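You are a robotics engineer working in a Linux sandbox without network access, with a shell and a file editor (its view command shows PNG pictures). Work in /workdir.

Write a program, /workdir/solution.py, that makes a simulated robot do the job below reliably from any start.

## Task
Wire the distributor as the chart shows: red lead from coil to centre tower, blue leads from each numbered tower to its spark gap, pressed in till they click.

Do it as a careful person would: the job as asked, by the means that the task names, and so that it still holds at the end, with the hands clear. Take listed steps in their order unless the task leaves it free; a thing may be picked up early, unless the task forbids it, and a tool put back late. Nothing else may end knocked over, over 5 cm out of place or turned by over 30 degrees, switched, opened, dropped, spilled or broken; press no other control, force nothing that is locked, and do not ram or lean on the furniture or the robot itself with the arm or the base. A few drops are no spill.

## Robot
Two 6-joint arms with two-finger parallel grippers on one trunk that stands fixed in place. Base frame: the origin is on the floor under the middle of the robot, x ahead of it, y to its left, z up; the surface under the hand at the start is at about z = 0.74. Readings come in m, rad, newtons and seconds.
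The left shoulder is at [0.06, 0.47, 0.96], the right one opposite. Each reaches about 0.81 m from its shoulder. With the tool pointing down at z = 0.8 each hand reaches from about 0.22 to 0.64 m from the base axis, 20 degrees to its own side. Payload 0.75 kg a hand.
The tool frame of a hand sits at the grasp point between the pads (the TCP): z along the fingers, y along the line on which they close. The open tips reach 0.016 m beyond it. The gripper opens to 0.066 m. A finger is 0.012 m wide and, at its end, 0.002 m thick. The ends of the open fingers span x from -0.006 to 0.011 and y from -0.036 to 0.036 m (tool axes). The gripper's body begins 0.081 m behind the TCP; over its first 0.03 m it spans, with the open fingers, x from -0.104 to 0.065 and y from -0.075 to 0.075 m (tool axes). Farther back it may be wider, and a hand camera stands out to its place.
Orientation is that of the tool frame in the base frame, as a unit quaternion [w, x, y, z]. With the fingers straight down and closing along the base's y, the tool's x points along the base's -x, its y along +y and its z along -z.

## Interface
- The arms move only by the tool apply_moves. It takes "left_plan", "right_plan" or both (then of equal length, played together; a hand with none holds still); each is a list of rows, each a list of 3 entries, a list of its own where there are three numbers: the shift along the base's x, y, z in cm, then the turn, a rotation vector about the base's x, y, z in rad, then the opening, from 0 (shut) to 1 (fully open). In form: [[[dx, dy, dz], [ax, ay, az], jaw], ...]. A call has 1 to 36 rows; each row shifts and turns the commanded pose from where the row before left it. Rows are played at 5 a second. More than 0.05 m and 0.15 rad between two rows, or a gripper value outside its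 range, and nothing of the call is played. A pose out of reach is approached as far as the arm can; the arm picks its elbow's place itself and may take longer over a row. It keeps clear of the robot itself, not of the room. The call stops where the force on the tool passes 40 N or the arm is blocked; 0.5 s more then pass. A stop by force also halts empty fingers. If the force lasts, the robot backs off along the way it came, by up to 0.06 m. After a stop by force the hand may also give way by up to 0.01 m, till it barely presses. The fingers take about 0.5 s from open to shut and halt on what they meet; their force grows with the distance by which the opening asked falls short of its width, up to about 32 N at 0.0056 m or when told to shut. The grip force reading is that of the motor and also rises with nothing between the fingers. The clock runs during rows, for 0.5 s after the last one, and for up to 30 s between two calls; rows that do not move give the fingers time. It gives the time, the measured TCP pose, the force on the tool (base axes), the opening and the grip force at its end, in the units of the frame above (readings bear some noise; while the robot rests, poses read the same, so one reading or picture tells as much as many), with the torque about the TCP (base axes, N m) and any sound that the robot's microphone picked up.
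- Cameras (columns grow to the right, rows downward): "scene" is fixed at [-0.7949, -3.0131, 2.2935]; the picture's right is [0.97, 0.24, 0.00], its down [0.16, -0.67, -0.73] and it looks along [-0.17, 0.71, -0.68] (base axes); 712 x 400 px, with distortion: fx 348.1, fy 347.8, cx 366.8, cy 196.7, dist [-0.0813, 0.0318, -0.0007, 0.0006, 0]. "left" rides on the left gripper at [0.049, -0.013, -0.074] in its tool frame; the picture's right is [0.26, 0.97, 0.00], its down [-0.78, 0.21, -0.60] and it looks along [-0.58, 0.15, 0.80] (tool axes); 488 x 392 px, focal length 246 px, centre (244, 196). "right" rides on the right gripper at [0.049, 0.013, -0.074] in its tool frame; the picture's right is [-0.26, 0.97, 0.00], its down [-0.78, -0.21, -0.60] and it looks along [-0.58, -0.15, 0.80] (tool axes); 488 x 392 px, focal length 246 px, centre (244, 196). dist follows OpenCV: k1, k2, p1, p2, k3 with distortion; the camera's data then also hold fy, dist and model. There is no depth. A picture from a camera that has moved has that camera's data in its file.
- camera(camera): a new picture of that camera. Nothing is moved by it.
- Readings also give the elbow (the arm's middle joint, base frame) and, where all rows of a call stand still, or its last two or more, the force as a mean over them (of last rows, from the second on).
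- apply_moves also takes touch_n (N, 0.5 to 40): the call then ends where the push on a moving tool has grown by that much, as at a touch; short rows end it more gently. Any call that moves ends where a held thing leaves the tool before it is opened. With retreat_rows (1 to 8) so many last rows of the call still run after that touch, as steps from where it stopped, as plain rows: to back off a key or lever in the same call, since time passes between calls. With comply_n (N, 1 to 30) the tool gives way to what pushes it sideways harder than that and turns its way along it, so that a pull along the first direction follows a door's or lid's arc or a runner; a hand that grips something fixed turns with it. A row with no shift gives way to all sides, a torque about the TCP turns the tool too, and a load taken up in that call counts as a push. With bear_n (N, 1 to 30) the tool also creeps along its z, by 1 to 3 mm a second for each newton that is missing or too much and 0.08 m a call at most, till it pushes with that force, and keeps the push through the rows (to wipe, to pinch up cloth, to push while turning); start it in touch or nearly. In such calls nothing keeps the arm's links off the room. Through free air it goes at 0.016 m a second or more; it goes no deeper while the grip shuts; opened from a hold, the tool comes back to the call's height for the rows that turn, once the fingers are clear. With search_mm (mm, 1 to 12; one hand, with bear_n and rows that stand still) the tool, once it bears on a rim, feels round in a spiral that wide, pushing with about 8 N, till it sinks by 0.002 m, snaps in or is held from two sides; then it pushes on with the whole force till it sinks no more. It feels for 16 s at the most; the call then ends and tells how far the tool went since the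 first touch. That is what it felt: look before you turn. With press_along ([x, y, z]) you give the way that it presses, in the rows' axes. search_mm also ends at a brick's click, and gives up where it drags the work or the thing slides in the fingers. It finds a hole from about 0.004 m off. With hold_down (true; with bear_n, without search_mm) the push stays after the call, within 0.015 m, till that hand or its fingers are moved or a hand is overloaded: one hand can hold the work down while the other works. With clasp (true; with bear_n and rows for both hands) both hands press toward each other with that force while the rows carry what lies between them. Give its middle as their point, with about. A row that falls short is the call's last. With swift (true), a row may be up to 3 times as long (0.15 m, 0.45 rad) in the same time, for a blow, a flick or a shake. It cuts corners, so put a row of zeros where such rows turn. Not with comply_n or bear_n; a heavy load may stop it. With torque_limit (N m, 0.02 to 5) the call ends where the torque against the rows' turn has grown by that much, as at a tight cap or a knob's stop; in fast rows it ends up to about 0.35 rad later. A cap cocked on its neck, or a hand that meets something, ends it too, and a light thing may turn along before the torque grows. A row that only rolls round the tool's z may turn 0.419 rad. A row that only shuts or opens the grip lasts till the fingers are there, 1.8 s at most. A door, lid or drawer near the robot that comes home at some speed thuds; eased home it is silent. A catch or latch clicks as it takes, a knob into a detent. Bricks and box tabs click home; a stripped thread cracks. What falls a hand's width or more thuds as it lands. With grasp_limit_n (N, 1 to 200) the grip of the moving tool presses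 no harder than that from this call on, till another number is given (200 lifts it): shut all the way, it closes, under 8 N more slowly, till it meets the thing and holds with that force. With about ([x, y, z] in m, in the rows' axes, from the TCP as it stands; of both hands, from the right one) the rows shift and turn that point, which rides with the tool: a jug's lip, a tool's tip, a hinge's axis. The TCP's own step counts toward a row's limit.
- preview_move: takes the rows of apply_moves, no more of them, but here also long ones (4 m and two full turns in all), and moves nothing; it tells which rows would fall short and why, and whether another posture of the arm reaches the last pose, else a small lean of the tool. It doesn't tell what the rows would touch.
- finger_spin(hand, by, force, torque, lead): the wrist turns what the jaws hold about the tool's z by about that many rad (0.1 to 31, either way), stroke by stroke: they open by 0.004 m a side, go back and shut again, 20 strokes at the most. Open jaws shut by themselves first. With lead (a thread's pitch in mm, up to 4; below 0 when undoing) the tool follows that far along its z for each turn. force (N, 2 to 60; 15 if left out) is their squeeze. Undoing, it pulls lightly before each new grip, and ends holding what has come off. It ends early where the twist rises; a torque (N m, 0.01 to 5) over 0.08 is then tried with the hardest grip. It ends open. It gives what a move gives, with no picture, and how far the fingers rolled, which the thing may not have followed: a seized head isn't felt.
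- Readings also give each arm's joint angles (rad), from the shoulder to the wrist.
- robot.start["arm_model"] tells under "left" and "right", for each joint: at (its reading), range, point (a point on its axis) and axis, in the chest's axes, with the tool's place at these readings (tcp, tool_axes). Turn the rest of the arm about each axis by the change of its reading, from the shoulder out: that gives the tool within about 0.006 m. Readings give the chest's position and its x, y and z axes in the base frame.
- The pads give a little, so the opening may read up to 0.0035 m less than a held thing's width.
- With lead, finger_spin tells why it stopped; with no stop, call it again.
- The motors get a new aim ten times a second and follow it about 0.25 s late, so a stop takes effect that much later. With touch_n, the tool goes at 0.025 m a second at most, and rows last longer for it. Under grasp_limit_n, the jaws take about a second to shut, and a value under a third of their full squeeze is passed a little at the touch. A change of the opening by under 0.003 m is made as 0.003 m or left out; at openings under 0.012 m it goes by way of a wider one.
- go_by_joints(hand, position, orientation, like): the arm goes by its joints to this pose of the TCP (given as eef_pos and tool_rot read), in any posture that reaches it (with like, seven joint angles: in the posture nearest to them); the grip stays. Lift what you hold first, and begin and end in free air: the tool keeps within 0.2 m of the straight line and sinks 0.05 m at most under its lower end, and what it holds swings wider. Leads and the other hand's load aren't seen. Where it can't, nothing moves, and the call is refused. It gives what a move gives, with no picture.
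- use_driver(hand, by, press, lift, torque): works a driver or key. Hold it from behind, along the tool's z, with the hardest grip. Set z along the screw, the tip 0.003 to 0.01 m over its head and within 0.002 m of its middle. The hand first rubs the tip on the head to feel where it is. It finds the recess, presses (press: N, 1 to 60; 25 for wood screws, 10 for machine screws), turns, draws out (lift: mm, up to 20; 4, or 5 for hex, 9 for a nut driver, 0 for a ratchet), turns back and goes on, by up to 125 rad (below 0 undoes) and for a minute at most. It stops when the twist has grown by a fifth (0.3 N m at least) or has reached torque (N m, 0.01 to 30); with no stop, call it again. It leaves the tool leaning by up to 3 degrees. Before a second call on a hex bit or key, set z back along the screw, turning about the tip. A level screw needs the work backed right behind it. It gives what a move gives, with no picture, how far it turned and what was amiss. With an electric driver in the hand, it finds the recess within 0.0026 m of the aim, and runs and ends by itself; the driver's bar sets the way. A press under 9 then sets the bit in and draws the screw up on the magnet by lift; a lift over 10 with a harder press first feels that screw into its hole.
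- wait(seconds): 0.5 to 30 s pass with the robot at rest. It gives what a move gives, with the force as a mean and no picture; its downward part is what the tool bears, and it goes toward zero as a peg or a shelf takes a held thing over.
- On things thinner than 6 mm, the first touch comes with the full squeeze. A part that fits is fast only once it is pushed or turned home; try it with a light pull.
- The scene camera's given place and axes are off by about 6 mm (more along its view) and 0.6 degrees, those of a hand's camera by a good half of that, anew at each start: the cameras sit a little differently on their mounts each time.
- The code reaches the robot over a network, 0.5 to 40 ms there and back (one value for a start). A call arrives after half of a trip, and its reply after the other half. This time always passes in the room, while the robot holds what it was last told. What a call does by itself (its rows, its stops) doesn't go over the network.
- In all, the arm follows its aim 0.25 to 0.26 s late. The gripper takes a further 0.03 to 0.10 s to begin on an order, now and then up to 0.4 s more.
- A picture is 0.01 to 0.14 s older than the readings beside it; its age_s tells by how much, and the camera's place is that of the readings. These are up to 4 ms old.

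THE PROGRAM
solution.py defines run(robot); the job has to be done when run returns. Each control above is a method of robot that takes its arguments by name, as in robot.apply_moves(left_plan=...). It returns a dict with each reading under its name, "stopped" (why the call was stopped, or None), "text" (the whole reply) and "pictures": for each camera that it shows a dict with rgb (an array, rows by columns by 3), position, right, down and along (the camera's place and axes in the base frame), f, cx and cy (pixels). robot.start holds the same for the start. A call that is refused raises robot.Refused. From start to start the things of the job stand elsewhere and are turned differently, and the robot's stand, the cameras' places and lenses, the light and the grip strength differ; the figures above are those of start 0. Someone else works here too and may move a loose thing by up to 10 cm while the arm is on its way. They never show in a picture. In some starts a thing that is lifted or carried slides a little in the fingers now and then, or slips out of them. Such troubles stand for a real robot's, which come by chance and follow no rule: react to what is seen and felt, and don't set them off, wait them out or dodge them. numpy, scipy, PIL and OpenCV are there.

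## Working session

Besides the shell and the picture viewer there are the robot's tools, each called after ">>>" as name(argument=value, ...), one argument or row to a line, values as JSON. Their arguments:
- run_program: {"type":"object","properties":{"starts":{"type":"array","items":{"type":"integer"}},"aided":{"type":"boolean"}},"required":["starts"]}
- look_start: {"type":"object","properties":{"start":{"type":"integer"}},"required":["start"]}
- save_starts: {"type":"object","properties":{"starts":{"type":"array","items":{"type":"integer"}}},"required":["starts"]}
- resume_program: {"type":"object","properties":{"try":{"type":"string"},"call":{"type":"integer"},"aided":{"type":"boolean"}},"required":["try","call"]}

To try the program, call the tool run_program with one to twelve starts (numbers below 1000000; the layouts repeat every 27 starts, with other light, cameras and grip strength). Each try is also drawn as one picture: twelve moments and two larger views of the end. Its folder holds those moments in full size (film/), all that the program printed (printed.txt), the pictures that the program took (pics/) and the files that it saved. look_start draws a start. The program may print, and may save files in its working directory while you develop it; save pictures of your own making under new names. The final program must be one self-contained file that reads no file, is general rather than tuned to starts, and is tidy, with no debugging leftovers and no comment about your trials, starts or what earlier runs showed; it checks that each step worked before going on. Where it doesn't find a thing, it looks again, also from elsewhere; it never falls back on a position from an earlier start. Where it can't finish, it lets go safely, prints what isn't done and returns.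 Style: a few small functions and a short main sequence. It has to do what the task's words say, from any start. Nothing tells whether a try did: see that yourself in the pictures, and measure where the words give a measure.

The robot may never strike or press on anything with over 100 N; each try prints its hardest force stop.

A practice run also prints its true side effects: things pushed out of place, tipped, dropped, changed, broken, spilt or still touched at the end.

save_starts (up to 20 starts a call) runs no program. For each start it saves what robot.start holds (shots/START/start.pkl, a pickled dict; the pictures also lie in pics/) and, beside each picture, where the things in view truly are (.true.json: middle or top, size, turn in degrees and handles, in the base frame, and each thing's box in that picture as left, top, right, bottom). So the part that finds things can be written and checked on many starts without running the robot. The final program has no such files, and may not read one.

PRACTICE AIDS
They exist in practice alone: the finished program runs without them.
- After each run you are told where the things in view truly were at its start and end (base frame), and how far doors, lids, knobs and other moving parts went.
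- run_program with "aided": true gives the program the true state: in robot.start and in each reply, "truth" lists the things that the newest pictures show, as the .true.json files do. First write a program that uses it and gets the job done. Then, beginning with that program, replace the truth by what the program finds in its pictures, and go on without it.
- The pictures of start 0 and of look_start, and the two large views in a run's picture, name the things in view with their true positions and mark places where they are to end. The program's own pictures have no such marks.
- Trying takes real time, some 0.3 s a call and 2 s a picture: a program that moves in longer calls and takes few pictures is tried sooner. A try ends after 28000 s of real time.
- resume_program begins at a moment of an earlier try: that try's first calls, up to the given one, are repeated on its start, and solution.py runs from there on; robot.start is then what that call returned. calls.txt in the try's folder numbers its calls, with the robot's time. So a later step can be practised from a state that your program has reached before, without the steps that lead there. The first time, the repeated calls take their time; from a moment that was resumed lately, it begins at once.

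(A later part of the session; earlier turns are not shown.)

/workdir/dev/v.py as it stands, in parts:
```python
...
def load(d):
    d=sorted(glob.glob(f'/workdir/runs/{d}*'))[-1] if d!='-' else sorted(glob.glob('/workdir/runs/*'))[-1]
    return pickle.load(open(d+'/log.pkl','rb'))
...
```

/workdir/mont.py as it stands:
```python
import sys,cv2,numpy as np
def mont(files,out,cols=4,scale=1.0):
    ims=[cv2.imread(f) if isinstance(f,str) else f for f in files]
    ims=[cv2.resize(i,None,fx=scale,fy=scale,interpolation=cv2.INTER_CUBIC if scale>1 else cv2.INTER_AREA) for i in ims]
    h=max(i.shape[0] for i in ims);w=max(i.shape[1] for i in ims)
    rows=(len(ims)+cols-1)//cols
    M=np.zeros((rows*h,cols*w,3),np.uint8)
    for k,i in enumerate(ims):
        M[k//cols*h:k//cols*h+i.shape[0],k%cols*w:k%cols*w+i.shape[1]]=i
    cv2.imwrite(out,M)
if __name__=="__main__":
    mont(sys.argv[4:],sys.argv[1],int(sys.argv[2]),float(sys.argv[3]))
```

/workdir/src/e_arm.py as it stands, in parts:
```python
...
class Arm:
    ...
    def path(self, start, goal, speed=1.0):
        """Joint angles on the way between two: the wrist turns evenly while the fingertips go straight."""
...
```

```bash
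cd /workdir && cat src/g_grip.py
```

```text
# ---------------------------------------------------------------- holding a boot

TILT = 38 * DEG        # the fingers slant toward the pin, so that the camera sees it and the hand clears the posts
TILTS = np.array([22, 30, 38]) * DEG
BENDS = np.arange(-50, 51) * DEG
GRIP_AT = 0.032        # from the pin's tip
LOOP_AT = 0.225        # how far a lying blue lead reaches from its pins


def grip_pose(boot, toward, tilt, depth=None):
    """The tool pose that takes a boot from a given side; the boot's axis passes depth beyond the TCP."""
    depth = depth or 0.008 + 0.003 * ramp(boot.axis[2], 0.7, 0.4)
    toward = unit(toward - (toward @ boot.axis) * boot.axis)
    z = np.cos(tilt) * toward - np.sin(tilt) * boot.axis
    x = -np.cos(tilt) * boot.axis - np.sin(tilt) * toward
    return boot.at(GRIP_AT) - depth * z, np.c_[x, np.cross(z, x), z]


def carried(boot, point, axes):
    return Boot(point + axes @ boot.tip, axes @ boot.axis, boot.colour, boot.tail @ axes.T)


def in_tool(boot, point, axes):
    return Boot((boot.tip - point) @ axes, boot.axis @ axes, boot.colour, boot.tail @ axes)


def carry_pose(held, tip, axis, toward):
    """The tool pose that gives the held boot this place and axis, with the hand looking toward a direction."""
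    forward = unit(np.cross(EY, held.axis))
    forward *= np.sign(forward[2])
    axes = np.c_[toward, np.cross(axis, toward), axis] @ np.c_[forward, np.cross(held.axis, forward), held.axis].T
    return tip - axes @ held.tip, axes


def upright_pose(held, tip, heading):
    return carry_pose(held, tip, EZ, level(heading))


def refind(view, boot, spread, belief, least=0.45, others=()):
    """Finds a boot again near where it is expected, without taking one of the others for it."""
    sight = unit(boot.at(0.027) - view.eye)
    across = unit(np.cross(boot.axis, sight))
    count = int(spread / 0.002)
    middles = grid(boot.at(0.027), (across * 0.002, count), (np.cross(sight, across) * 0.002, count), (sight * 0.008, 1))
    guesses = best_boots(view, middles, fan(boot.axis, sight, 5 * DEG, 3 + count // 4), 0.08, 3)
    guesses = [Boot(guess.tip, guess.axis, boot.colour) for guess in guesses] + [boot]
    fits = [guess.fitted([view], belief) for guess in guesses]
    fits = [fit for fit in fits if fit.agree >= least and not any(fit.overlaps(other, view.eye) for other in others)]
    if not fits:
        raise Trouble("the boot is not where it was expected")
    return max(fits, key=lambda fit: fit.agree - np.linalg.norm(fit.at(0.027) - boot.at(0.027)) * 5)


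def measure_held(arm, view, pin_free=True):
    """Where the boot sits in the fingers now. A pull on the cable can pivot it there, which only a free pin shows."""
    if not arm.has_boot():
        raise Trouble("there is no boot between the fingers")
    point, axes = arm.seen_pose(view)
    last, fits = carried(arm.held, point, axes), []
    for swing in np.array([0, -15, 15, -30, 30] if pin_free else [0]) * DEG:
        before = last.moved(np.r_[0, 0, 0, swing * axes[:, 1]])

        def belief(boot):
            return np.r_[(boot.at(GRIP_AT) - point) @ axes[:, 1] / 0.003, (boot.at(0.027) - before.at(0.027)) / 0.003,
                         (boot.axis - before.axis) @ axes / ([0.1, 0.03, 0.1] if swing else 0.03)]

        with suppress(Trouble):
            fits.append(refind(view, before, 0.012, belief, least=0.25))
    if not fits:
        raise Trouble("the boot in the fingers can't be made out")
    boot = max(fits, key=lambda fit: fit.agree - 0.6 * np.linalg.norm(fit.axis - last.axis))
    if np.linalg.norm(boot.axis - last.axis) > .09: note('pivot', round(np.arcsin(-boot.axis @ axes[:, 2]) / DEG), boot.agree, fits[0].agree)
    arm.held = in_tool(boot, point, axes)
    return boot


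def shut_on(arm, boot, pose):
    """Shuts the fingers on a boot that lies between them, and checks the grip; one with the fingertips only is taken anew."""
    opening = arm.opening
    for _ in range(3):
        arm.grip(0)
        arm.held, arm.trail = in_tool(boot, *pose), [arm.q]
        arm.held.tip[1] = 0
        boot = measure_held(arm, arm.look())
        grip = arm.held.at(GRIP_AT) - 0.01 * EZ
        note('held', (grip / MM + 10 * EZ).round(1), arm.held.axis, arm.width / MM)
        if abs(grip @ arm.held.axis) > 0.007:
            break
        if grip[2] < 0.005:
            return
        arm.release(opening)
        arm.shift(0.8 * pose[1] @ (grip * [1, 0, 1]))
        pose = arm.pose()
    raise Trouble("the boot sits badly in the fingers")


# ---------------------------------------------------------------- boots that lie on the table

def lying(boot):
    return [boot.axis[2] / 0.08, (boot.at(0.027)[2] - TABLE - 0.008) / 0.006]


def clutter(view, boot):
    """How much lies across the boot or where the fingers have to go."""
    maps, across = colour_maps(view), unit(np.cross(EZ, boot.axis))
    beside = [grid(boot.at(0.028) + 0.0145 * side * across, (boot.axis * 0.003, 4), (across * 0.002, 1)) for side in (1, -1)]
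    upon = grid(boot.at(0.025), (boot.axis * 0.002, 10))
    return (sum(sample(maps, view.project(spots)[None])[0][:, [0, 2, 3]].max(axis=1).mean() for spots in beside)
            + 3 * sample(maps, view.project(upon)[None])[0][:, 2:].max(axis=1).mean())


def blue_beside(bench, view, boot):
    """How much blue cable lies on and round a boot; the board's plate is blue too, and left out."""
    spots = grid(boot.at(0.027), (boot.axis * 0.003, 10), (unit(np.cross(EZ, boot.axis)) * 0.003, 4))
    return (sample(colour_maps(view), view.project(spots)[None])[0][:, 3] * (bench.clearances(spots) > 0.015)).mean()


def cable_fan(view, boot):
    """For each of BENDS, how much cable lies on a line that leaves the boot at that angle."""
    lines = [boot.at(0.054) + np.outer(np.arange(0.01, 0.15, 0.004), level(bearing(boot.axis) + angle)) for angle in BENDS]
    cable = sample(colour_maps(view), view.project(np.array(lines) * [1, 1, 0] + (TABLE + 0.004) * EZ))
    return np.convolve(cable[..., 2 if boot.colour == "red" else 3].sum(axis=1), [1, 2, 1], "same")


def lying_boots_in(bench, view, centre):
    for guess in best_boots(view, grid(centre, (EX * 0.003, 80), (EY * 0.003, 90)), fan(EX, EZ, 10 * DEG, 18), 0.2, 10):
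        boot = guess.fitted([view], lying, (3, 2, 2))
        if boot.agree > 0.5 and bench.clearances(boot.at(0.027)[None])[0] > 0:
            boot.clutter, boot.cable = clutter(view, boot), cable_fan(view, boot)
            boot.tangled = boot.colour == "red" and blue_beside(bench, view, boot) > 0.05
            yield boot


def boots_on_table(bench, arm, x=0.22):
    """Looks over the table on this arm's side and before the board."""
    boots, distinct = [], []
    arm.opening = FULL_OPENING
    for offset in (0.46, 0.31, 0.14):
        y = np.clip(bench.board.origin[1] + offset * arm.side, -0.52, 0.52)
        bench.travel(arm, *bench.nearly(arm, np.array([x, y, 1.02]), tool_axes(0, 4 * DEG)), 2)
        boots += lying_boots_in(bench, arm.look(), np.array([x + 0.15, y, TABLE + 0.009]))
    for boot in sorted(boots, key=lambda b: -b.agree):
        same = [other for other in distinct if np.linalg.norm(boot.at(0.027) - other.at(0.027)) < 0.013]
        if same:
            same[0].cable = np.maximum(same[0].cable, boot.cable)
        else:
            distinct.append(boot)
    return distinct


Lie = namedtuple("Lie", "fellow side bend untidy crossed")    # side of the fellow boot and bend of the lead are positive to the left


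def how_they_lie(boots):
    """Pairs the boots by their places; gives for each how its lead lies."""
    def mismatch(pair):
        a, b = pair
        gap = b.tip - a.tip
        return abs(np.linalg.norm(gap) - 0.044) / 0.02 + abs(gap @ unit(a.axis + b.axis)) / 0.015 + np.linalg.norm(a.axis - b.axis) / 0.2

    def leg(boot):
        return boot.at(np.arange(0, 0.21, 0.01)[:, None])

    lies = {}
    for a, b in sorted(combinations(boots, 2), key=mismatch):
        if a.colour == b.colour and a not in lies and b not in lies and np.linalg.norm(a.tip - b.tip) < 0.12:
            crossed = any(cdist((leg(a) + leg(b)) / 2, leg(other)).min() < 0.02 for other in boots if other not in (a, b))
            for one, other in ((a, b), (b, a)):
                side = np.sign(np.cross(one.axis, other.at(0.04) - one.at(0.04))[2])
                lies[one] = Lie(other, side, BENDS[(a.cable + b.cable).argmax()], min(mismatch((a, b)), 4), crossed)
    return {boot: lies.get(boot, Lie(None, 0, 0, 4, True)) for boot in boots}


def table_grip(boot, tilt):
    """The grip on a lying boot that brings the fingertips just down to the table."""
    return grip_pose(boot, -EZ, tilt, 0.016 + 0.006 * np.tan(abs(tilt)) - 0.0075 / np.cos(tilt))


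def pick_up(bench, arm, boot, tilt, others):
    """Takes hold of a boot on the table; the fingers go down midway between it and its neighbours."""
    gap = min([np.linalg.norm(other.at(s) - boot.at(GRIP_AT)) for other in others if other is not boot
               for s in (0.015, 0.025, 0.035)] + [0.03])
    point, axes = table_grip(boot, tilt)
    arm.opening = 0.05
    bench.travel(arm, *bench.nearly(arm, point + 0.15 * EZ, axes), 2)
    for height, spread, arm.opening in ((0.07, 0.016, 0.05), (0.025, 0.008, max(gap - 0.002, 0.021))):
        arm.go(point + height * EZ, axes, 1, 0.004)
        boot = refind(arm.look(), boot, spread, lying)
        point, axes = table_grip(boot, tilt)
    arm.go(point + 0.012 * EZ, axes, 0.5, 0.0015)
    arm.shift(point - arm.pose()[0])
    shut_on(arm, boot, (point, axes))


def take_cable(bench, arm, point, axes):
    """Comes along the fingers to a pose at a cable, and shuts them on it."""
    bench.need_room(arm, point, axes, arm.opening)
    bench.travel(arm, *bench.nearly(arm, point - 0.06 * axes[:, 2], axes))
    for back in (0.012, 0):
        arm.go(point - back * axes[:, 2], axes, 0.6, 0.004)
    arm.grip(0)
    note('cable', arm.width / MM)
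    if not 0.002 < arm.width < 0.016:
        raise Trouble("the fingers missed the cable")


def shift_lead(bench, arm, boot):
    """Drags a lead along the table by its cable, as its boot can't be taken where it lies."""
    arm.opening, spot = 0.05, boot.at(0.11) * [1, 1, 0] + (TABLE + 0.004) * EZ
    bench.travel(arm, *bench.nearly(arm, spot + 0.1 * EZ - 0.03 * boot.axis, tool_axes(bearing(boot.axis), 0)))
    view, middles = arm.look(), grid(spot, (np.cross(EZ, boot.axis) * 0.002, 18))
    pieces = np.array([middle + np.outer(np.linspace(-0.018, 0.018, 7), level(bearing(boot.axis) + bend))
                       for middle in middles for bend in BENDS[::10]])
    cable = sample(cv2.blur(colour_maps(view), (9, 9)), view.project(pieces))[..., 2 if boot.colour == "red" else 3]
    piece = pieces[cable.sum(axis=1).argmax()]
    point, axes = bench.nearly(arm, piece[3] + 0.012 * EZ, tool_axes(bearing(piece[-1] - piece[0]), 0))
    arm.opening = 0.024
    take_cable(bench, arm, point, axes)
    point = point + [0.07 * np.sign(0.33 - boot.tip[0]), 0, 0.012]
    arm.go(*bench.nearly(arm, point, axes), 0.5, 0.02)
    arm.release(0.03)
    arm.go(*bench.nearly(arm, point + 0.1 * EZ, axes), 1, 0.03)


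def draped(bench, boot, lie):
    """Whether a lying boot's lead may reach onto the board."""
    legs = [end.at(s) for end in (boot, lie.fellow or boot) for s in np.arange(0, 0.2, 0.02)]
    return bench.clearances(np.array(legs) + 0.035 * EZ).min() < 0.02


def lift_lead(bench, arm, boot, lie):
    """Draws the lead out from under what may lie on it, unless it could catch on a post, and lifts it;
    one that lay across another is lifted so high that the other slides off."""
    point, axes = arm.pose()
    drawn = point - np.clip(point[0] - 0.27, 0, 0.08) * level(bearing(boot.axis))
    room = min(bench.room(*arm.balls(spot + 0.025 * EZ, axes, arm.width)) for spot in np.linspace(point, drawn, 4))
    if room > 0.01 and not draped(bench, boot, lie):
        point = drawn
        arm.go(*bench.nearly(arm, point + 0.025 * EZ, axes), 0.6, 0.02)
    arm.go(*bench.nearly(arm, point + 0.05 * EZ, axes), 0.6, 0.02)
    bench.travel(arm, *bench.easiest(arm, [(abs(x - 0.33) * 20, (np.array([x, point[1], 0.98]), axes))
                                           for x in np.arange(0.2, 0.5, 0.02)])[1], 1.2)
    if lie.crossed:
        aloft = np.array([0.3, bench.board.origin[1] + 0.31 * arm.side, 1.16])
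        bench.travel(arm, *bench.nearly(arm, aloft, tool_axes(0, -25 * DEG)))


def put_down(bench, arm):
    """Lays the held lead on the freest part of the table on this arm's side; set down steeply, its legs don't cross.
    One that is slung over the gripper's rail is rolled off it and set down flat."""
    def crowding(tip):
        mine = grid(tip + [0.1, 0.035 * bench.side, 0], (EX * 0.025, 4), (EY * 0.0175, 2 if bench.side else 4))
        gaps = [np.linalg.norm(mine - boot.at(s), axis=1).min() for boot in bench.lying for s in np.arange(0, 0.22, 0.02)]
        aside = (mine[:, 1] - bench.board.origin[1]) * arm.side
        return (5 * ramp(min(gaps, default=1), 0.04, 0) + 0.3 * sum(gap < 0.015 for gap in gaps) + abs(tip[0] - 0.26) * 10
                + abs(aside.min() - 0.26) + 30 * ramp(aside.min(), 0.2, 0.16) + 1000 * max(aside.max() + 0.08 - TABLE_EDGES[1], 0))

    tips = [np.array([x, y, TABLE + 0.013]) for x in (0.22, 0.26, 0.3, 0.34) for y in np.arange(0, 0.57, 0.02) * arm.side
            if x > bench.board.origin[0] - TABLE_EDGES[0] + 0.01]
    _, (point, axes), tip = bench.easiest(arm, [(crowding(tip), carry_pose(arm.held, tip, EX, -EZ), tip) for tip in tips])
    slopes = [(-slope / 20, turn(-EY * slope * DEG)) for slope in ([0] if bench.slung else range(0, 76, 15))]
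    if bench.slung:
        arm.move(np.clip(arm.q - [0, 0, 0, 0, 0, 1.6 * bench.slung], JOINT_LOW, JOINT_HIGH), 2)
    for height in (0.2, 0.06):
        above = tip + [0, -0.015 * bench.side, height]
        poses = [(cost, carry_pose(arm.held, above, spin[:, 0], -spin[:, 2])) for cost, spin in slopes]
        bench.travel(arm, *bench.easiest(arm, poses)[1], 1.2)
    arm.go(*bench.nearly(arm, point + 0.04 * EZ, axes), 1, 0.008)
    for height in (0.028, 0.018, 0.009, 0):
        if arm.force[2] < 9:
            arm.go(point + height * EZ, axes, 0.7, 1)
    bench.choice = "boot", arm.place(arm.held.tip)
    arm.release(0.03)
    arm.go(*bench.nearly(arm, point + 0.12 * EZ, axes), 1, 0.03)


# ---------------------------------------------------------------- a lead that is caught under the chart

def pinned(bench, arm, boot):
    """Whether a lying boot's lead reaches the chart and its two legs vanish there."""
    along, loop = unit(bench.chart[1] - bench.chart[0]), boot.at(LOOP_AT) * [1, 1, 0] + (TABLE + 0.004) * EZ
    offset = loop - bench.chart[:2].mean(axis=0)
    if (boot.colour == "red" or abs(offset @ along) > 0.245 or np.cross(offset, along)[2] < -0.045
            or not bench.aim_at(arm, loop, bearing(boot.axis), 0, 0.3)):
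        return False
    view = arm.look()
    patches = cv2.connectedComponents(np.uint8(colour_maps(view)[..., 3] > 0.1))[1]
    arc = view.project(loop - 0.055 * np.array(fan(level(bearing(boot.axis)), EZ, DEG, 75)))
    met = patches[tuple(np.clip(arc, 0, view.size - 1).astype(int).T[::-1])]
    met = np.max([np.roll(met, step) for step in range(5)], axis=0)
    legs = met[(met > 0) & (np.diff(met, prepend=0) != 0)]
    note('chart legs', legs)
    return len(legs) == len(set(legs)) > 1


@contextmanager
def chart_held(bench, arm):
    """Holds the chart by its edge, and gives the way in which it may be pulled. Fingers that have to come
    at a slant would turn it, so they shut only till it jams, and the pull has to wedge it in further."""
    foot, top = bench.chart[[1, 2] if arm is bench.left else [0, 3]]
    inward, down = unit(bench.chart[0] - bench.chart[1]) * arm.side, unit(foot - top)
    point, square = foot - 0.125 * down + 0.02 * inward - 0.012 * EX, np.c_[down, np.cross(inward, down), inward] @ turn(EY * 0.2)
    slant, axes = min(((slant, turn(EZ * slant * arm.side) @ square) for slant in np.arange(6, 38, 2) * DEG),
                      key=lambda way: arm.solve(point + 0.002 * EX, way[1]) is None)
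    bench.watcher, arm.opening = arm, FULL_OPENING
    bench.travel(arm, point - 0.08 * inward - 0.01 * EX, axes)
    try:
        arm.go(point, axes, 0.6)
        arm.grip(0.02)
        arm.grip(0, grasp_limit_n=6)
        w = arm.width
        arm.grip(arm.width - 0.0045 if slant > 15 * DEG else 0, grasp_limit_n=200)
        note('chart', round(slant / DEG), w / MM, arm.width / MM)
        if arm.width < 0.0015:
            raise Trouble("the fingers missed the chart")
        yield unit(inward + (0.5 if slant > 15 * DEG else 0.12) * np.cross(inward, EZ) * arm.side)
    finally:
        arm.command([])
        arm.go(point, axes, 0.6, 1)
        arm.grip(FULL_OPENING)
        arm.go(point - 0.08 * axes[:, 2], axes, 1, 0.03)
    bench.dismiss_watcher()


def tug(arm, point, axes, way):
    """Pulls ever harder, circling a little, till what held the lead gives way; tells how far it has come."""
    distance, most = 0.01, 0
    for step in range(36):
        wiggle = 0.02 * (EZ - turn(way * step * np.pi / 2) @ EZ) * (most > 8 or EZ)
        arm.go(point + distance * way + wiggle, axes, 0.4, 1)
        arm.command([], rest=5)
        pull = -arm.force @ way
        note('drawn', round(distance / MM), round(pull))
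        if pull < 0.5 * most - 2 or pull < 3 and distance > 0.05:
            return distance
        distance, most = distance + np.clip(0.0015 * (13 + 0.25 * step - pull), 0, 0.015), max(most, pull)
    return 0


def unpin(bench, arm, boot):
    """Draws a lead sideways out from under the chart by its outer boot, while the other hand holds the chart."""
    pick_up(bench, arm, boot, TILTS[0], bench.lying)
    (point, axes), loop = arm.pose(), arm.place(arm.held.at(LOOP_AT))
    with chart_held(bench, bench.other(arm)) as way:
        note('chart way', way)
        spins = [turn(EZ * share * wrap(bearing(way) - bearing(point - loop))) for share in (0, 1 / 3, 2 / 3, 1)]
        arc = [(loop + spin @ (point - loop) + 0.01 * EZ, spin @ axes) for spin in spins]
        gained = 0
        with suppress(Trouble):
            for pose in arc:
                arm.go(*pose, 0.6, 0.03)
            gained = tug(arm, *arc[-1], way)
        for point, axes in arc[:0:-1]:
            with suppress(Trouble):
                arm.go(point + gained * way, axes, 0.6, 0.03)
        arm.release(0.03)
    arm.go(*bench.nearly(arm, arm.pose()[0] + 0.12 * EZ, axes), 1, 0.03)
    bench.park(bench.other(arm))
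    bench.park(arm)


# ---------------------------------------------------------------- boots that hang or lean anywhere

def loose_boots_in(bench, view, centre, radius, colour, known):
    """What one view shows of boots near a point, other than those known."""
    ahead = level(bearing(centre - view.eye))
    sight, across, count = unit(centre - view.eye), np.cross(EZ, ahead), int(radius / 0.003)
    middles = grid(centre, (sight * 0.025, count // 9), (across * 0.003, count), (np.cross(sight, across) * 0.003, count))
    middles = middles[(np.linalg.norm(middles - centre, axis=1) < radius) & (middles[:, 2] > TABLE - 0.01)]
    axes = [unit(axis + slant * sight) for axis in fan(across, sight, 9 * DEG, 20) for slant in (0, -0.8)]
    guesses = [guess for guess in best_boots(view, middles, axes, 0.1, 24)
               if guess.colour == colour and not any(guess.overlaps(boot, view.eye) for boot in known)]
    boots = []
    for guess in guesses[:8]:
        boot = guess.fitted([view], lambda b: (b.axis - guess.axis) / 0.4)
        boot.score, boot.eye, boot.pixel = likeness(view, boot), view.eye, view.project(boot.at(0.03))
        boots.append(boot)
    return [boot for boot in boots if boot.score > 0.6]


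def triangulated(first, second):
    """The boot in space that fits two sightings best, scored by them and by how well they agree."""
    def misses(step):
        boot = first.moved(step)
        return np.concatenate([np.cross(unit(seen.at(s) - seen.eye), boot.at(s) - seen.eye) / 0.007
                               for seen in (first, second) for s in (0.002, 0.052)] + [step[3:] * 0.2])

    fit = least_squares(misses, np.zeros(6), x_scale=[0.01] * 3 + [0.3] * 3, max_nfev=20)
    boot = first.moved(fit.x)
    boot.score = first.score + second.score - np.linalg.norm(fit.fun)
    return boot


def locate(bench, views, centre, radius, colour, known):
    """Takes one view after another till two of them agree on a loose boot; else gives a plain single sighting, or None."""
    def merit(boot):
        witnesses = sum(boot.overlaps(other, other.eye) and boot.axis @ other.axis > 0.6 for other in seen)
        return boot.score + 0.4 * max(witnesses - 2, 0)

    def best(boots, least):
        boots = [boot for boot in boots if merit(boot) > least and np.linalg.norm(boot.at(0.027) - centre) < radius
                 and bench.room(boot.at(0.027)[None], 0) > 0 and boot.tip[2] > TABLE - 0.012 and not bench.is_stray(boot)
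                 and all(np.linalg.norm(boot.at(0.027) - other.at(0.027)) > 0.012 for other in known)]
        return max(boots, key=lambda boot: merit(boot) - 4 * np.linalg.norm(boot.at(0.027) - centre), default=None)

    taken, seen, pairs, boot = [], [], [], None
    for view in views:
        new = loose_boots_in(bench, view, centre, radius, colour, known)
        for a, b in product(seen, new):
            if np.linalg.norm(a.pixel - b.pixel) < 2.5:    # what keeps its place in the picture is background
                a.score = b.score = -9
        pairs += [triangulated(a, b) for a, b in product(seen, new) if unit(a.tip - a.eye) @ unit(b.tip - b.eye) < 0.97]
        taken, seen = taken + [view], seen + new
        note('seen', [(round(b.score, 2), round(b.agree, 2)) for b in new], 'pairs', sorted([round(b.score, 2) for b in pairs])[::-1][:3])
        if boot := best(pairs, max(2.6 - 0.2 * len(taken), 1.6) - 0.6 * bench.sought):
            boot.tail = trace_cable(boot, taken)
            break
    return boot or best(seen, 1.3)


def find_loose(bench, arm, centre, radius, colour, heading):
    """Looks for a loose boot near a point; one found from afar is looked at again from nearby."""
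    def views():
        for veer, pitch in ((20, 48), (-20, 48), (0, 15), (55, 45), (-55, 45)):
            if bench.aim_at(arm, centre, heading - veer * DEG * arm.side, pitch * DEG - 0.4 * afar, distance):
                yield bench.close_look(arm)

    afar, distance = radius > 0.15, 0.12 + np.clip(radius, 0.07, 0.2)
    bench.use(arm)
    boot = locate(bench, views(), centre, radius, colour, bench.seated() + bench.lying)
    if boot and afar:
        return find_loose(bench, arm, boot.at(0.027), 0.07, colour, heading) or boot
    return boot


def usual_grip(tilt=TILT):
    """A boot as it is meant to sit in the fingers, in the tool's frame."""
    upright = Boot(np.zeros(3), EZ)
    return in_tool(upright, *grip_pose(upright, EX, tilt, 0.01))


def usual_free_boot(held, colour, side):
    """Where the free boot of a lead without kinks hangs, in the tool's frame; side is 1 for left of the hand."""
    aside, drop = (0.045, 0.03) if colour == "red" else (0.058, 0.08)
    return Boot(held.tip + aside * side * EY - drop * held.axis, held.axis + 0.2 * side * EY, colour)


def showing_pose(bench, arm, tip, degrees):
    return bench.easiest(arm, [(5 * abs(veer), upright_pose(arm.held, tip, bench.heading(arm, degrees) + veer))
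                               for veer in np.arange(-2, 3) * 0.1])[1]


def shown_boot(bench, arm, tip, headings, drop):
    """Turns the upright lead before the other hand's camera; gives a boot that hangs from it, in the tool's frame."""
    point, axes = upright_pose(arm.held, tip, bench.heading(arm, 55))

    def views():
        for pose in (showing_pose(bench, arm, tip, degrees) for degrees in headings):
            if arm.solve(*pose) is not None:
                bench.travel(arm, *pose)
                view, (now, turned) = bench.other(arm).look(), arm.pose()
                view.eye, view.axes = point + axes @ ((view.eye - now) @ turned), axes @ turned.T @ view.axes
                yield view

    boot = locate(bench, views(), tip - drop * EZ, 0.16 + 0.6 * drop, arm.held.colour, [carried(arm.held, point, axes)])
    return boot and in_tool(boot, point, axes)


def free_boot(bench, arm):
    """How the held lead's other boot hangs, or None. A kinked lead flops over, and is held higher to be seen."""
    measure_held(arm, arm.look())
    watcher = bench.watcher = bench.other(arm)
    tip = min((np.array([x, bench.board.origin[1] + 0.24 * arm.side, 0.94]) for x in (0.32, 0.28, 0.36, 0.4, 0.24)),
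              key=lambda tip: round(sum(bench.strain(arm, *showing_pose(bench, arm, tip, degrees), arm.width) for degrees in (55, 95))))
    bench.travel(arm, *showing_pose(bench, arm, tip, 55))
    any(bench.aim_at(watcher, tip - 0.02 * EZ, bench.heading(watcher, 75), 42 * DEG, distance) for distance in (0.28, 0.36))
    boot = shown_boot(bench, arm, tip, (55, 95, 20), 0) or shown_boot(bench, arm, tip + 0.14 * EZ, (20, 55, 95, 120, 75), 0.17)
    bench.dismiss_watcher()
    U = upright_pose(arm.held, 0 * EZ, 0)[1]; note('free', *([(U @ (boot.at(.027) - arm.held.at(.027)) / MM).round(), (U @ boot.axis).round(2)] if boot else ['unseen']))
    return boot


Grip = namedtuple("Grip", "cost arm toward tilt opening")


def approach_cost(bench, arm, boot, point, axes, opening):
    """How awkward a pose is on the way to a loose boot; a hand that touches the cable pushes the boot away."""
    centres, radii = arm.balls(point, axes, opening)
    gap = (cdist(boot.tip + boot.tail[1:], centres) - radii).min(initial=1)
    return bench.strain(arm, point, axes, opening, 0.009) + 5 * ramp(gap, 0.012, -0.008)


def loose_grip(bench, boot, onward, step=6):
    """The best way to take a loose boot; onward gives for each arm and slant what follows: its cost and heading."""
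    best = Grip(200, bench.left, EX, TILT, 0.028)
    for (arm, tilt), (later, heading) in sorted(onward.items(), key=lambda item: item[1]):
        for toward in fan(unit(np.cross(boot.axis, [0.6, 0.8, 0.001])), boot.axis, step * DEG, 180 // step):
            point, axes = grip_pose(boot, toward, tilt)
            for opening, extra in ((0.028, 0), (0.022, 1.5)):
                cost = later + extra + np.linalg.norm(toward - level(heading)) + 3 * bench.failures(arm.name, toward, 0.3)
                cost += 200 * (axes[2, 2] > 0.1)
                for back, share, most in ((0, 1, 100), (0.028, 0.5, 20), (0.06, 0.3, 20)):
                    if cost < best.cost:
                        cost += share * min(most, approach_cost(bench, arm, boot, point - back * axes[:, 2], axes,
                                                                opening + 0.2 * max(back - 0.028, 0)))
                if cost < best.cost:
                    best = Grip(cost, arm, toward, tilt, opening)
    return best


def take_loose(bench, boot, grip):
    """Closes in on a loose boot by sight, and once more if it gives way, and takes it."""
    cost, arm, toward, tilt, opening = grip
    note('take', arm.name[0], (bench.board.local(boot.at(0.027)) / MM).round(), boot.axis.round(2), 'cost', cost, 'h', round(bearing(toward) / DEG), toward[2], round(tilt / DEG), round(opening / MM), (boot.tail[3::4] / MM).round().tolist())
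    bench.use(arm)
    bench.choice, error = (arm.name, toward), np.zeros(3)
    for distance, spread, arm.opening in ((0.085, 0.02, 0.055), (0.055, 0.016, 0.04), (0.028, 0.012, opening), (0.008, 0.008, opening)):
        point, axes = grip_pose(boot, toward, tilt)
        point, axes = bench.nearly(arm, point - distance * axes[:, 2], axes)
        if distance > 0.03 and arm.solve(point + error, axes) is None:
            continue
        bench.need_room(arm, point, axes, arm.opening)
        bench.travel(arm, point + error, axes, 1.2, 0.12 * distance)
        view, before = bench.close_look(arm), boot
        error = arm.pose()[0] - arm.seen_pose(view)[0]
        with suppress(Trouble):
            boot = refind(view, boot, spread, lambda b: np.r_[(b.axis - before.axis) / 0.1, (b.tip - before.tip) / (0.7 * spread)],
                          0.38, bench.seated())
            note('refound', (bench.board.local(boot.at(0.027)) / MM).round(), boot.axis.round(2), boot.agree, (error / MM).round())
        if distance < 0.03 and np.linalg.norm(boot.axis - before.axis) < 0.08:
            break
    point, axes = grip_pose(boot, toward, tilt)
    bench.need_room(arm, point, axes, 0.02)
    arm.go(*bench.nearly(arm, point + error, axes, 0.02), 0.5, 0.0025)
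    shut_on(arm, boot, (point, axes))
```

```bash
cd /workdir && ls runs/069_start244/pics | grep png | tr '\n' ' ' | cut -c1-600; echo; cat runs/069_start244/pics/$(ls runs/069_start244/pics | grep json | sed -n 300p); awk '$2>900 && $2<1600' runs/069_start244/calls.txt | grep -v "apply_moves$\|camera$" | head -40
```

```text
000_left.png 000_right.png 000_scene.png 010_left.png 012_left.png 015_left.png 017_left.png 021_left.png 026_right.png 029_right.png 031_right.png 034_right.png 038_right.png 044_left.png 046_left.png 048_left.png 052_left.png 054_left.png 060_left.png 079_left.png 082_left.png 084_left.png 088_left.png 090_left.png 097_left.png 1001_right.png 1003_right.png 1005_right.png 1007_right.png 1011_right.png 1013_right.png 1015_right.png 1017_right.png 1019_right.png 1021_right.png 1023_right.png 1025_right.png 1027_right.png 1029_right.png 102_left.png 1031_right.png 1033_right.png 1035_right.png 

{"position": [0.1698, -0.1404, 1.0884], "right": [0.2716, 0.9617, -0.0393], "down": [0.7218, -0.1765, 0.6692], "along": [0.6365, -0.2101, -0.7421], "f": 246.3, "cx": 244.0, "cy": 196.0, "age_s": 0.101}565 969.1 s go_by_joints
567 970.8 s go_by_joints
619 1100.6 s go_by_joints
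621 1102.2 s go_by_joints
755 1297.8 s go_by_joints
789 1344.3 s go_by_joints
791 1346.0 s go_by_joints
836 1432.7 s go_by_joints
838 1434.3 s go_by_joints
883 1522.2 s go_by_joints
885 1523.9 s go_by_joints
```

```bash
cd /workdir && cat > tmp/top.py <<'E'
import json,glob,sys,cv2,numpy as np
sys.path.insert(0,'/workdir')
from mont import mont
run=sys.argv[1]
fs=sorted(glob.glob(f'/workdir/runs/{run}/pics/*_right.json'),key=lambda f:int(f.split('/')[-1].split('_')[0]))
out=[]
for f in fs:
    d=json.load(open(f)); n=int(f.split('/')[-1].split('_')[0])
    p=d['position']
    if abs(p[0]-0.17)<0.012 and abs(p[2]-1.088)<0.012 and n<1000:
        print(n,p)
        im=cv2.imread(f[:-4]+'png'); cv2.putText(im,str(n),(5,25),0,0.8,(0,0,255),2); out.append(im)
mont(out[:24],'/workdir/tmp/m.png',6,0.65)
E
python tmp/top.py 069_start244
```

```text
377 [0.1642, -0.4575, 1.0925]
379 [0.167, -0.3098, 1.0893]
381 [0.1689, -0.1354, 1.087]
430 [0.1634, -0.4582, 1.0916]
432 [0.1661, -0.3082, 1.0885]
434 [0.1695, -0.1372, 1.088]
574 [0.1645, -0.4574, 1.092]
576 [0.1676, -0.308, 1.0907]
578 [0.1701, -0.1387, 1.0872]
621 [0.1636, -0.4579, 1.0911]
623 [0.1679, -0.3081, 1.0908]
625 [0.1714, -0.1379, 1.0888]
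677 [0.1628, -0.4572, 1.0908]
679 [0.169, -0.3073, 1.0907]
681 [0.1685, -0.1383, 1.0888]
814 [0.1624, -0.4567, 1.091]
816 [0.1695, -0.3078, 1.0907]
818 [0.1683, -0.139, 1.0881]
820 [0.1609, -0.4575, 1.0911]
822 [0.1717, -0.306, 1.0892]
824 [0.1665, -0.1411, 1.09]
834 [0.1713, -0.3053, 1.0873]
836 [0.1689, -0.136, 1.0854]
838 [0.1612, -0.4565, 1.0917]
840 [0.1698, -0.3084, 1.09]
843 [0.1685, -0.1402, 1.0874]
851 [0.1619, -0.4569, 1.0906]
853 [0.1686, -0.308, 1.0923]
855 [0.1683, -0.1378, 1.0878]
868 [0.1594, -0.4556, 1.0942]
870 [0.1731, -0.3071, 1.0872]
872 [0.1692, -0.1408, 1.0865]
881 [0.1593, -0.4574, 1.0935]
883 [0.1716, -0.3065, 1.0863]
885 [0.168, -0.1384, 1.0897]
887 [0.164, -0.4578, 1.0887]
889 [0.1686, -0.3078, 1.093]
891 [0.1696, -0.136, 1.0865]
899 [0.1613, -0.4563, 1.0917]
901 [0.1692, -0.3063, 1.0913]
903 [0.1709, -0.1393, 1.0856]
917 [0.1586, -0.4583, 1.0947]
919 [0.1733, -0.3043, 1.0854]
921 [0.1688, -0.1393, 1.0884]
929 [0.1597, -0.4574, 1.0939]
931 [0.1728, -0.3062, 1.0861]
933 [0.1674, -0.1387, 1.0875]
935 [0.1639, -0.4569, 1.0921]
937 [0.1682, -0.3093, 1.0907]
939 [0.1705, -0.1386, 1.0871]
947 [0.1614, -0.4574, 1.0913]
949 [0.1694, -0.307, 1.0899]
951 [0.1686, -0.1395, 1.0882]
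967 [0.1718, -0.3037, 1.0859]
969 [0.1697, -0.1391, 1.0888]
977 [0.1598, -0.4573, 1.0931]
979 [0.1728, -0.3049, 1.0854]
981 [0.1695, -0.14, 1.0893]
985 [0.1731, -0.3058, 1.085]
987 [0.1708, -0.1371, 1.0857]
995 [0.1625, -0.4569, 1.092]
997 [0.169, -0.3084, 1.0898]
999 [0.1685, -0.1401, 1.0885]
```

View /workdir/tmp/m.png

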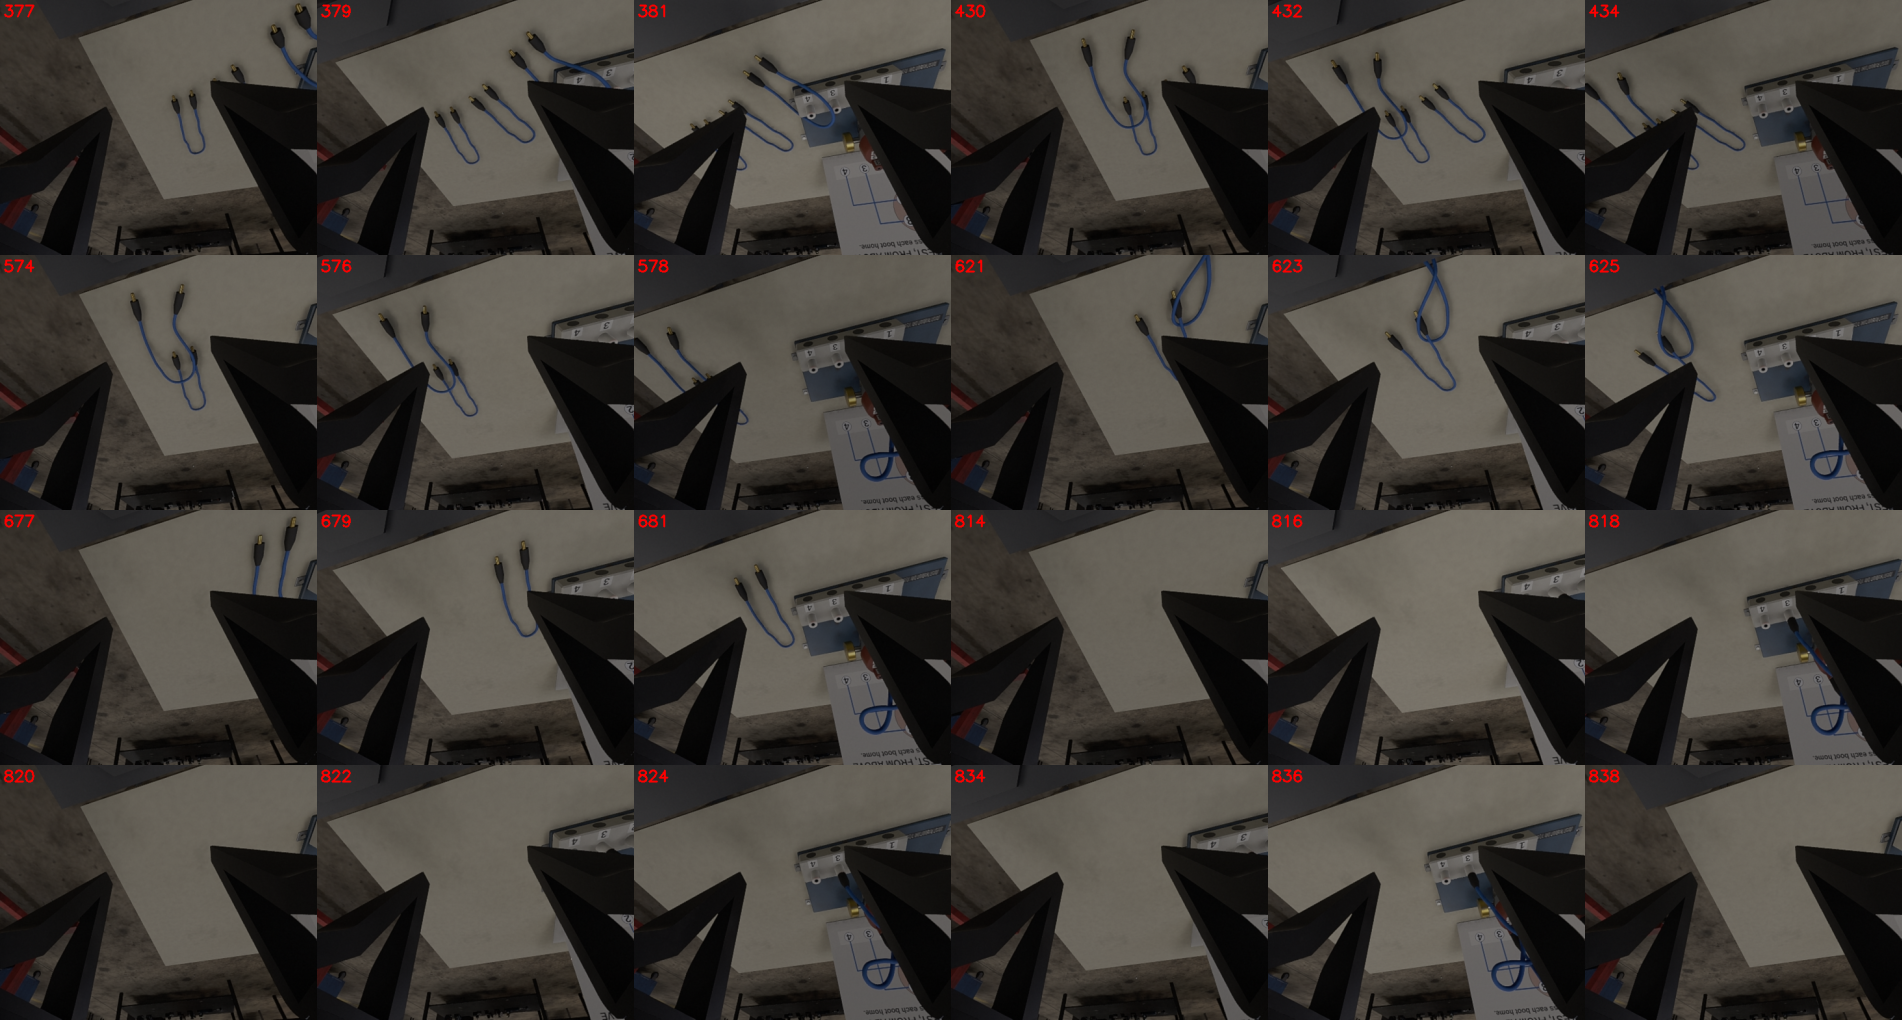

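```bash
cd /workdir && cat > tmp/rng.py <<'E'
import json,glob,sys,cv2,numpy as np
sys.path.insert(0,'/workdir')
from mont import mont
run,a,b=sys.argv[1],int(sys.argv[2]),int(sys.argv[3])
fs=sorted(glob.glob(f'/workdir/runs/{run}/pics/*.png'),key=lambda f:int(f.split('/')[-1].split('_')[0]))
out=[]
for f in fs:
    n=int(f.split('/')[-1].split('_')[0])
    if a<=n<=b:
        im=cv2.imread(f); im=np.clip(im.astype(float)*1.8,0,255).astype(np.uint8); cv2.putText(im,f.split('/')[-1][:-4],(5,25),0,0.8,(0,0,255),2); out.append(im)
mont(out,'/workdir/tmp/m.png',int(sys.argv[4]) if len(sys.argv)>4 else 5,float(sys.argv[5]) if len(sys.argv)>5 else 0.8)
E
python tmp/rng.py 069_start244 579 676; sed -n 560,660p runs/069_start244/calls.txt | tr '\n' ';'
```

```text
560 959.8 s apply_moves;561 962.3 s apply_moves;562 963.6 s apply_moves;563 964.8 s apply_moves;564 968.3 s apply_moves;565 969.1 s go_by_joints;566 970.0 s apply_moves;567 970.8 s go_by_joints;568 972.5 s apply_moves;569 972.5 s camera;570 975.0 s apply_moves;571 975.0 s camera;572 977.2 s apply_moves;573 977.2 s camera;574 984.0 s apply_moves;575 985.9 s apply_moves;576 985.9 s camera;577 987.5 s apply_moves;578 987.6 s camera;579 988.8 s apply_moves;580 989.7 s apply_moves;581 990.6 s apply_moves;582 991.8 s apply_moves;583 993.1 s apply_moves;584 993.1 s camera;585 996.1 s apply_moves;586 997.6 s apply_moves;587 1000.8 s apply_moves;588 1000.8 s camera;589 1007.2 s apply_moves;590 1013.6 s apply_moves;591 1014.5 s apply_moves;592 1014.6 s camera;593 1019.0 s apply_moves;594 1019.0 s camera;595 1028.5 s apply_moves;596 1031.5 s apply_moves;597 1031.5 s camera;598 1035.5 s apply_moves;599 1035.5 s camera;600 1043.5 s apply_moves;601 1043.5 s camera;602 1049.4 s apply_moves;603 1049.4 s camera;604 1057.7 s apply_moves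;605 1070.1 s apply_moves;606 1073.6 s apply_moves;607 1076.8 s apply_moves;608 1084.7 s apply_moves;609 1085.4 s apply_moves;610 1086.5 s apply_moves;611 1087.7 s apply_moves;612 1088.6 s apply_moves;613 1089.7 s apply_moves;614 1091.0 s apply_moves;615 1093.6 s apply_moves;616 1094.9 s apply_moves;617 1096.0 s apply_moves;618 1099.8 s apply_moves;619 1100.6 s go_by_joints;620 1101.5 s apply_moves;621 1102.2 s go_by_joints;622 1104.0 s apply_moves;623 1104.0 s camera;624 1106.5 s apply_moves;625 1106.5 s camera;626 1108.7 s apply_moves;627 1108.8 s camera;628 1114.9 s apply_moves;629 1116.9 s apply_moves;630 1116.9 s camera;631 1118.5 s apply_moves;632 1118.5 s camera;633 1119.7 s apply_moves;634 1120.7 s apply_moves;635 1121.6 s apply_moves;636 1122.7 s apply_moves;637 1124.1 s apply_moves;638 1124.1 s camera;639 1126.2 s apply_moves;640 1127.8 s apply_moves;641 1130.9 s apply_moves;642 1130.9 s camera;643 1136.9 s apply_moves;644 1143.2 s apply_moves;645 1144.2 s apply_moves;646 1144.2 s camera;647 1148.5 s apply_moves;648 1148.5 s camera;649 1155.5 s apply_moves;650 1160.2 s apply_moves;651 1161.6 s apply_moves;652 1162.9 s apply_moves;653 1162.9 s camera;654 1165.6 s apply_moves;655 1167.2 s apply_moves;656 1168.9 s apply_moves;657 1175.0 s apply_moves;658 1175.0 s camera;659 1175.1 s camera;660 1175.3 s camera;
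```

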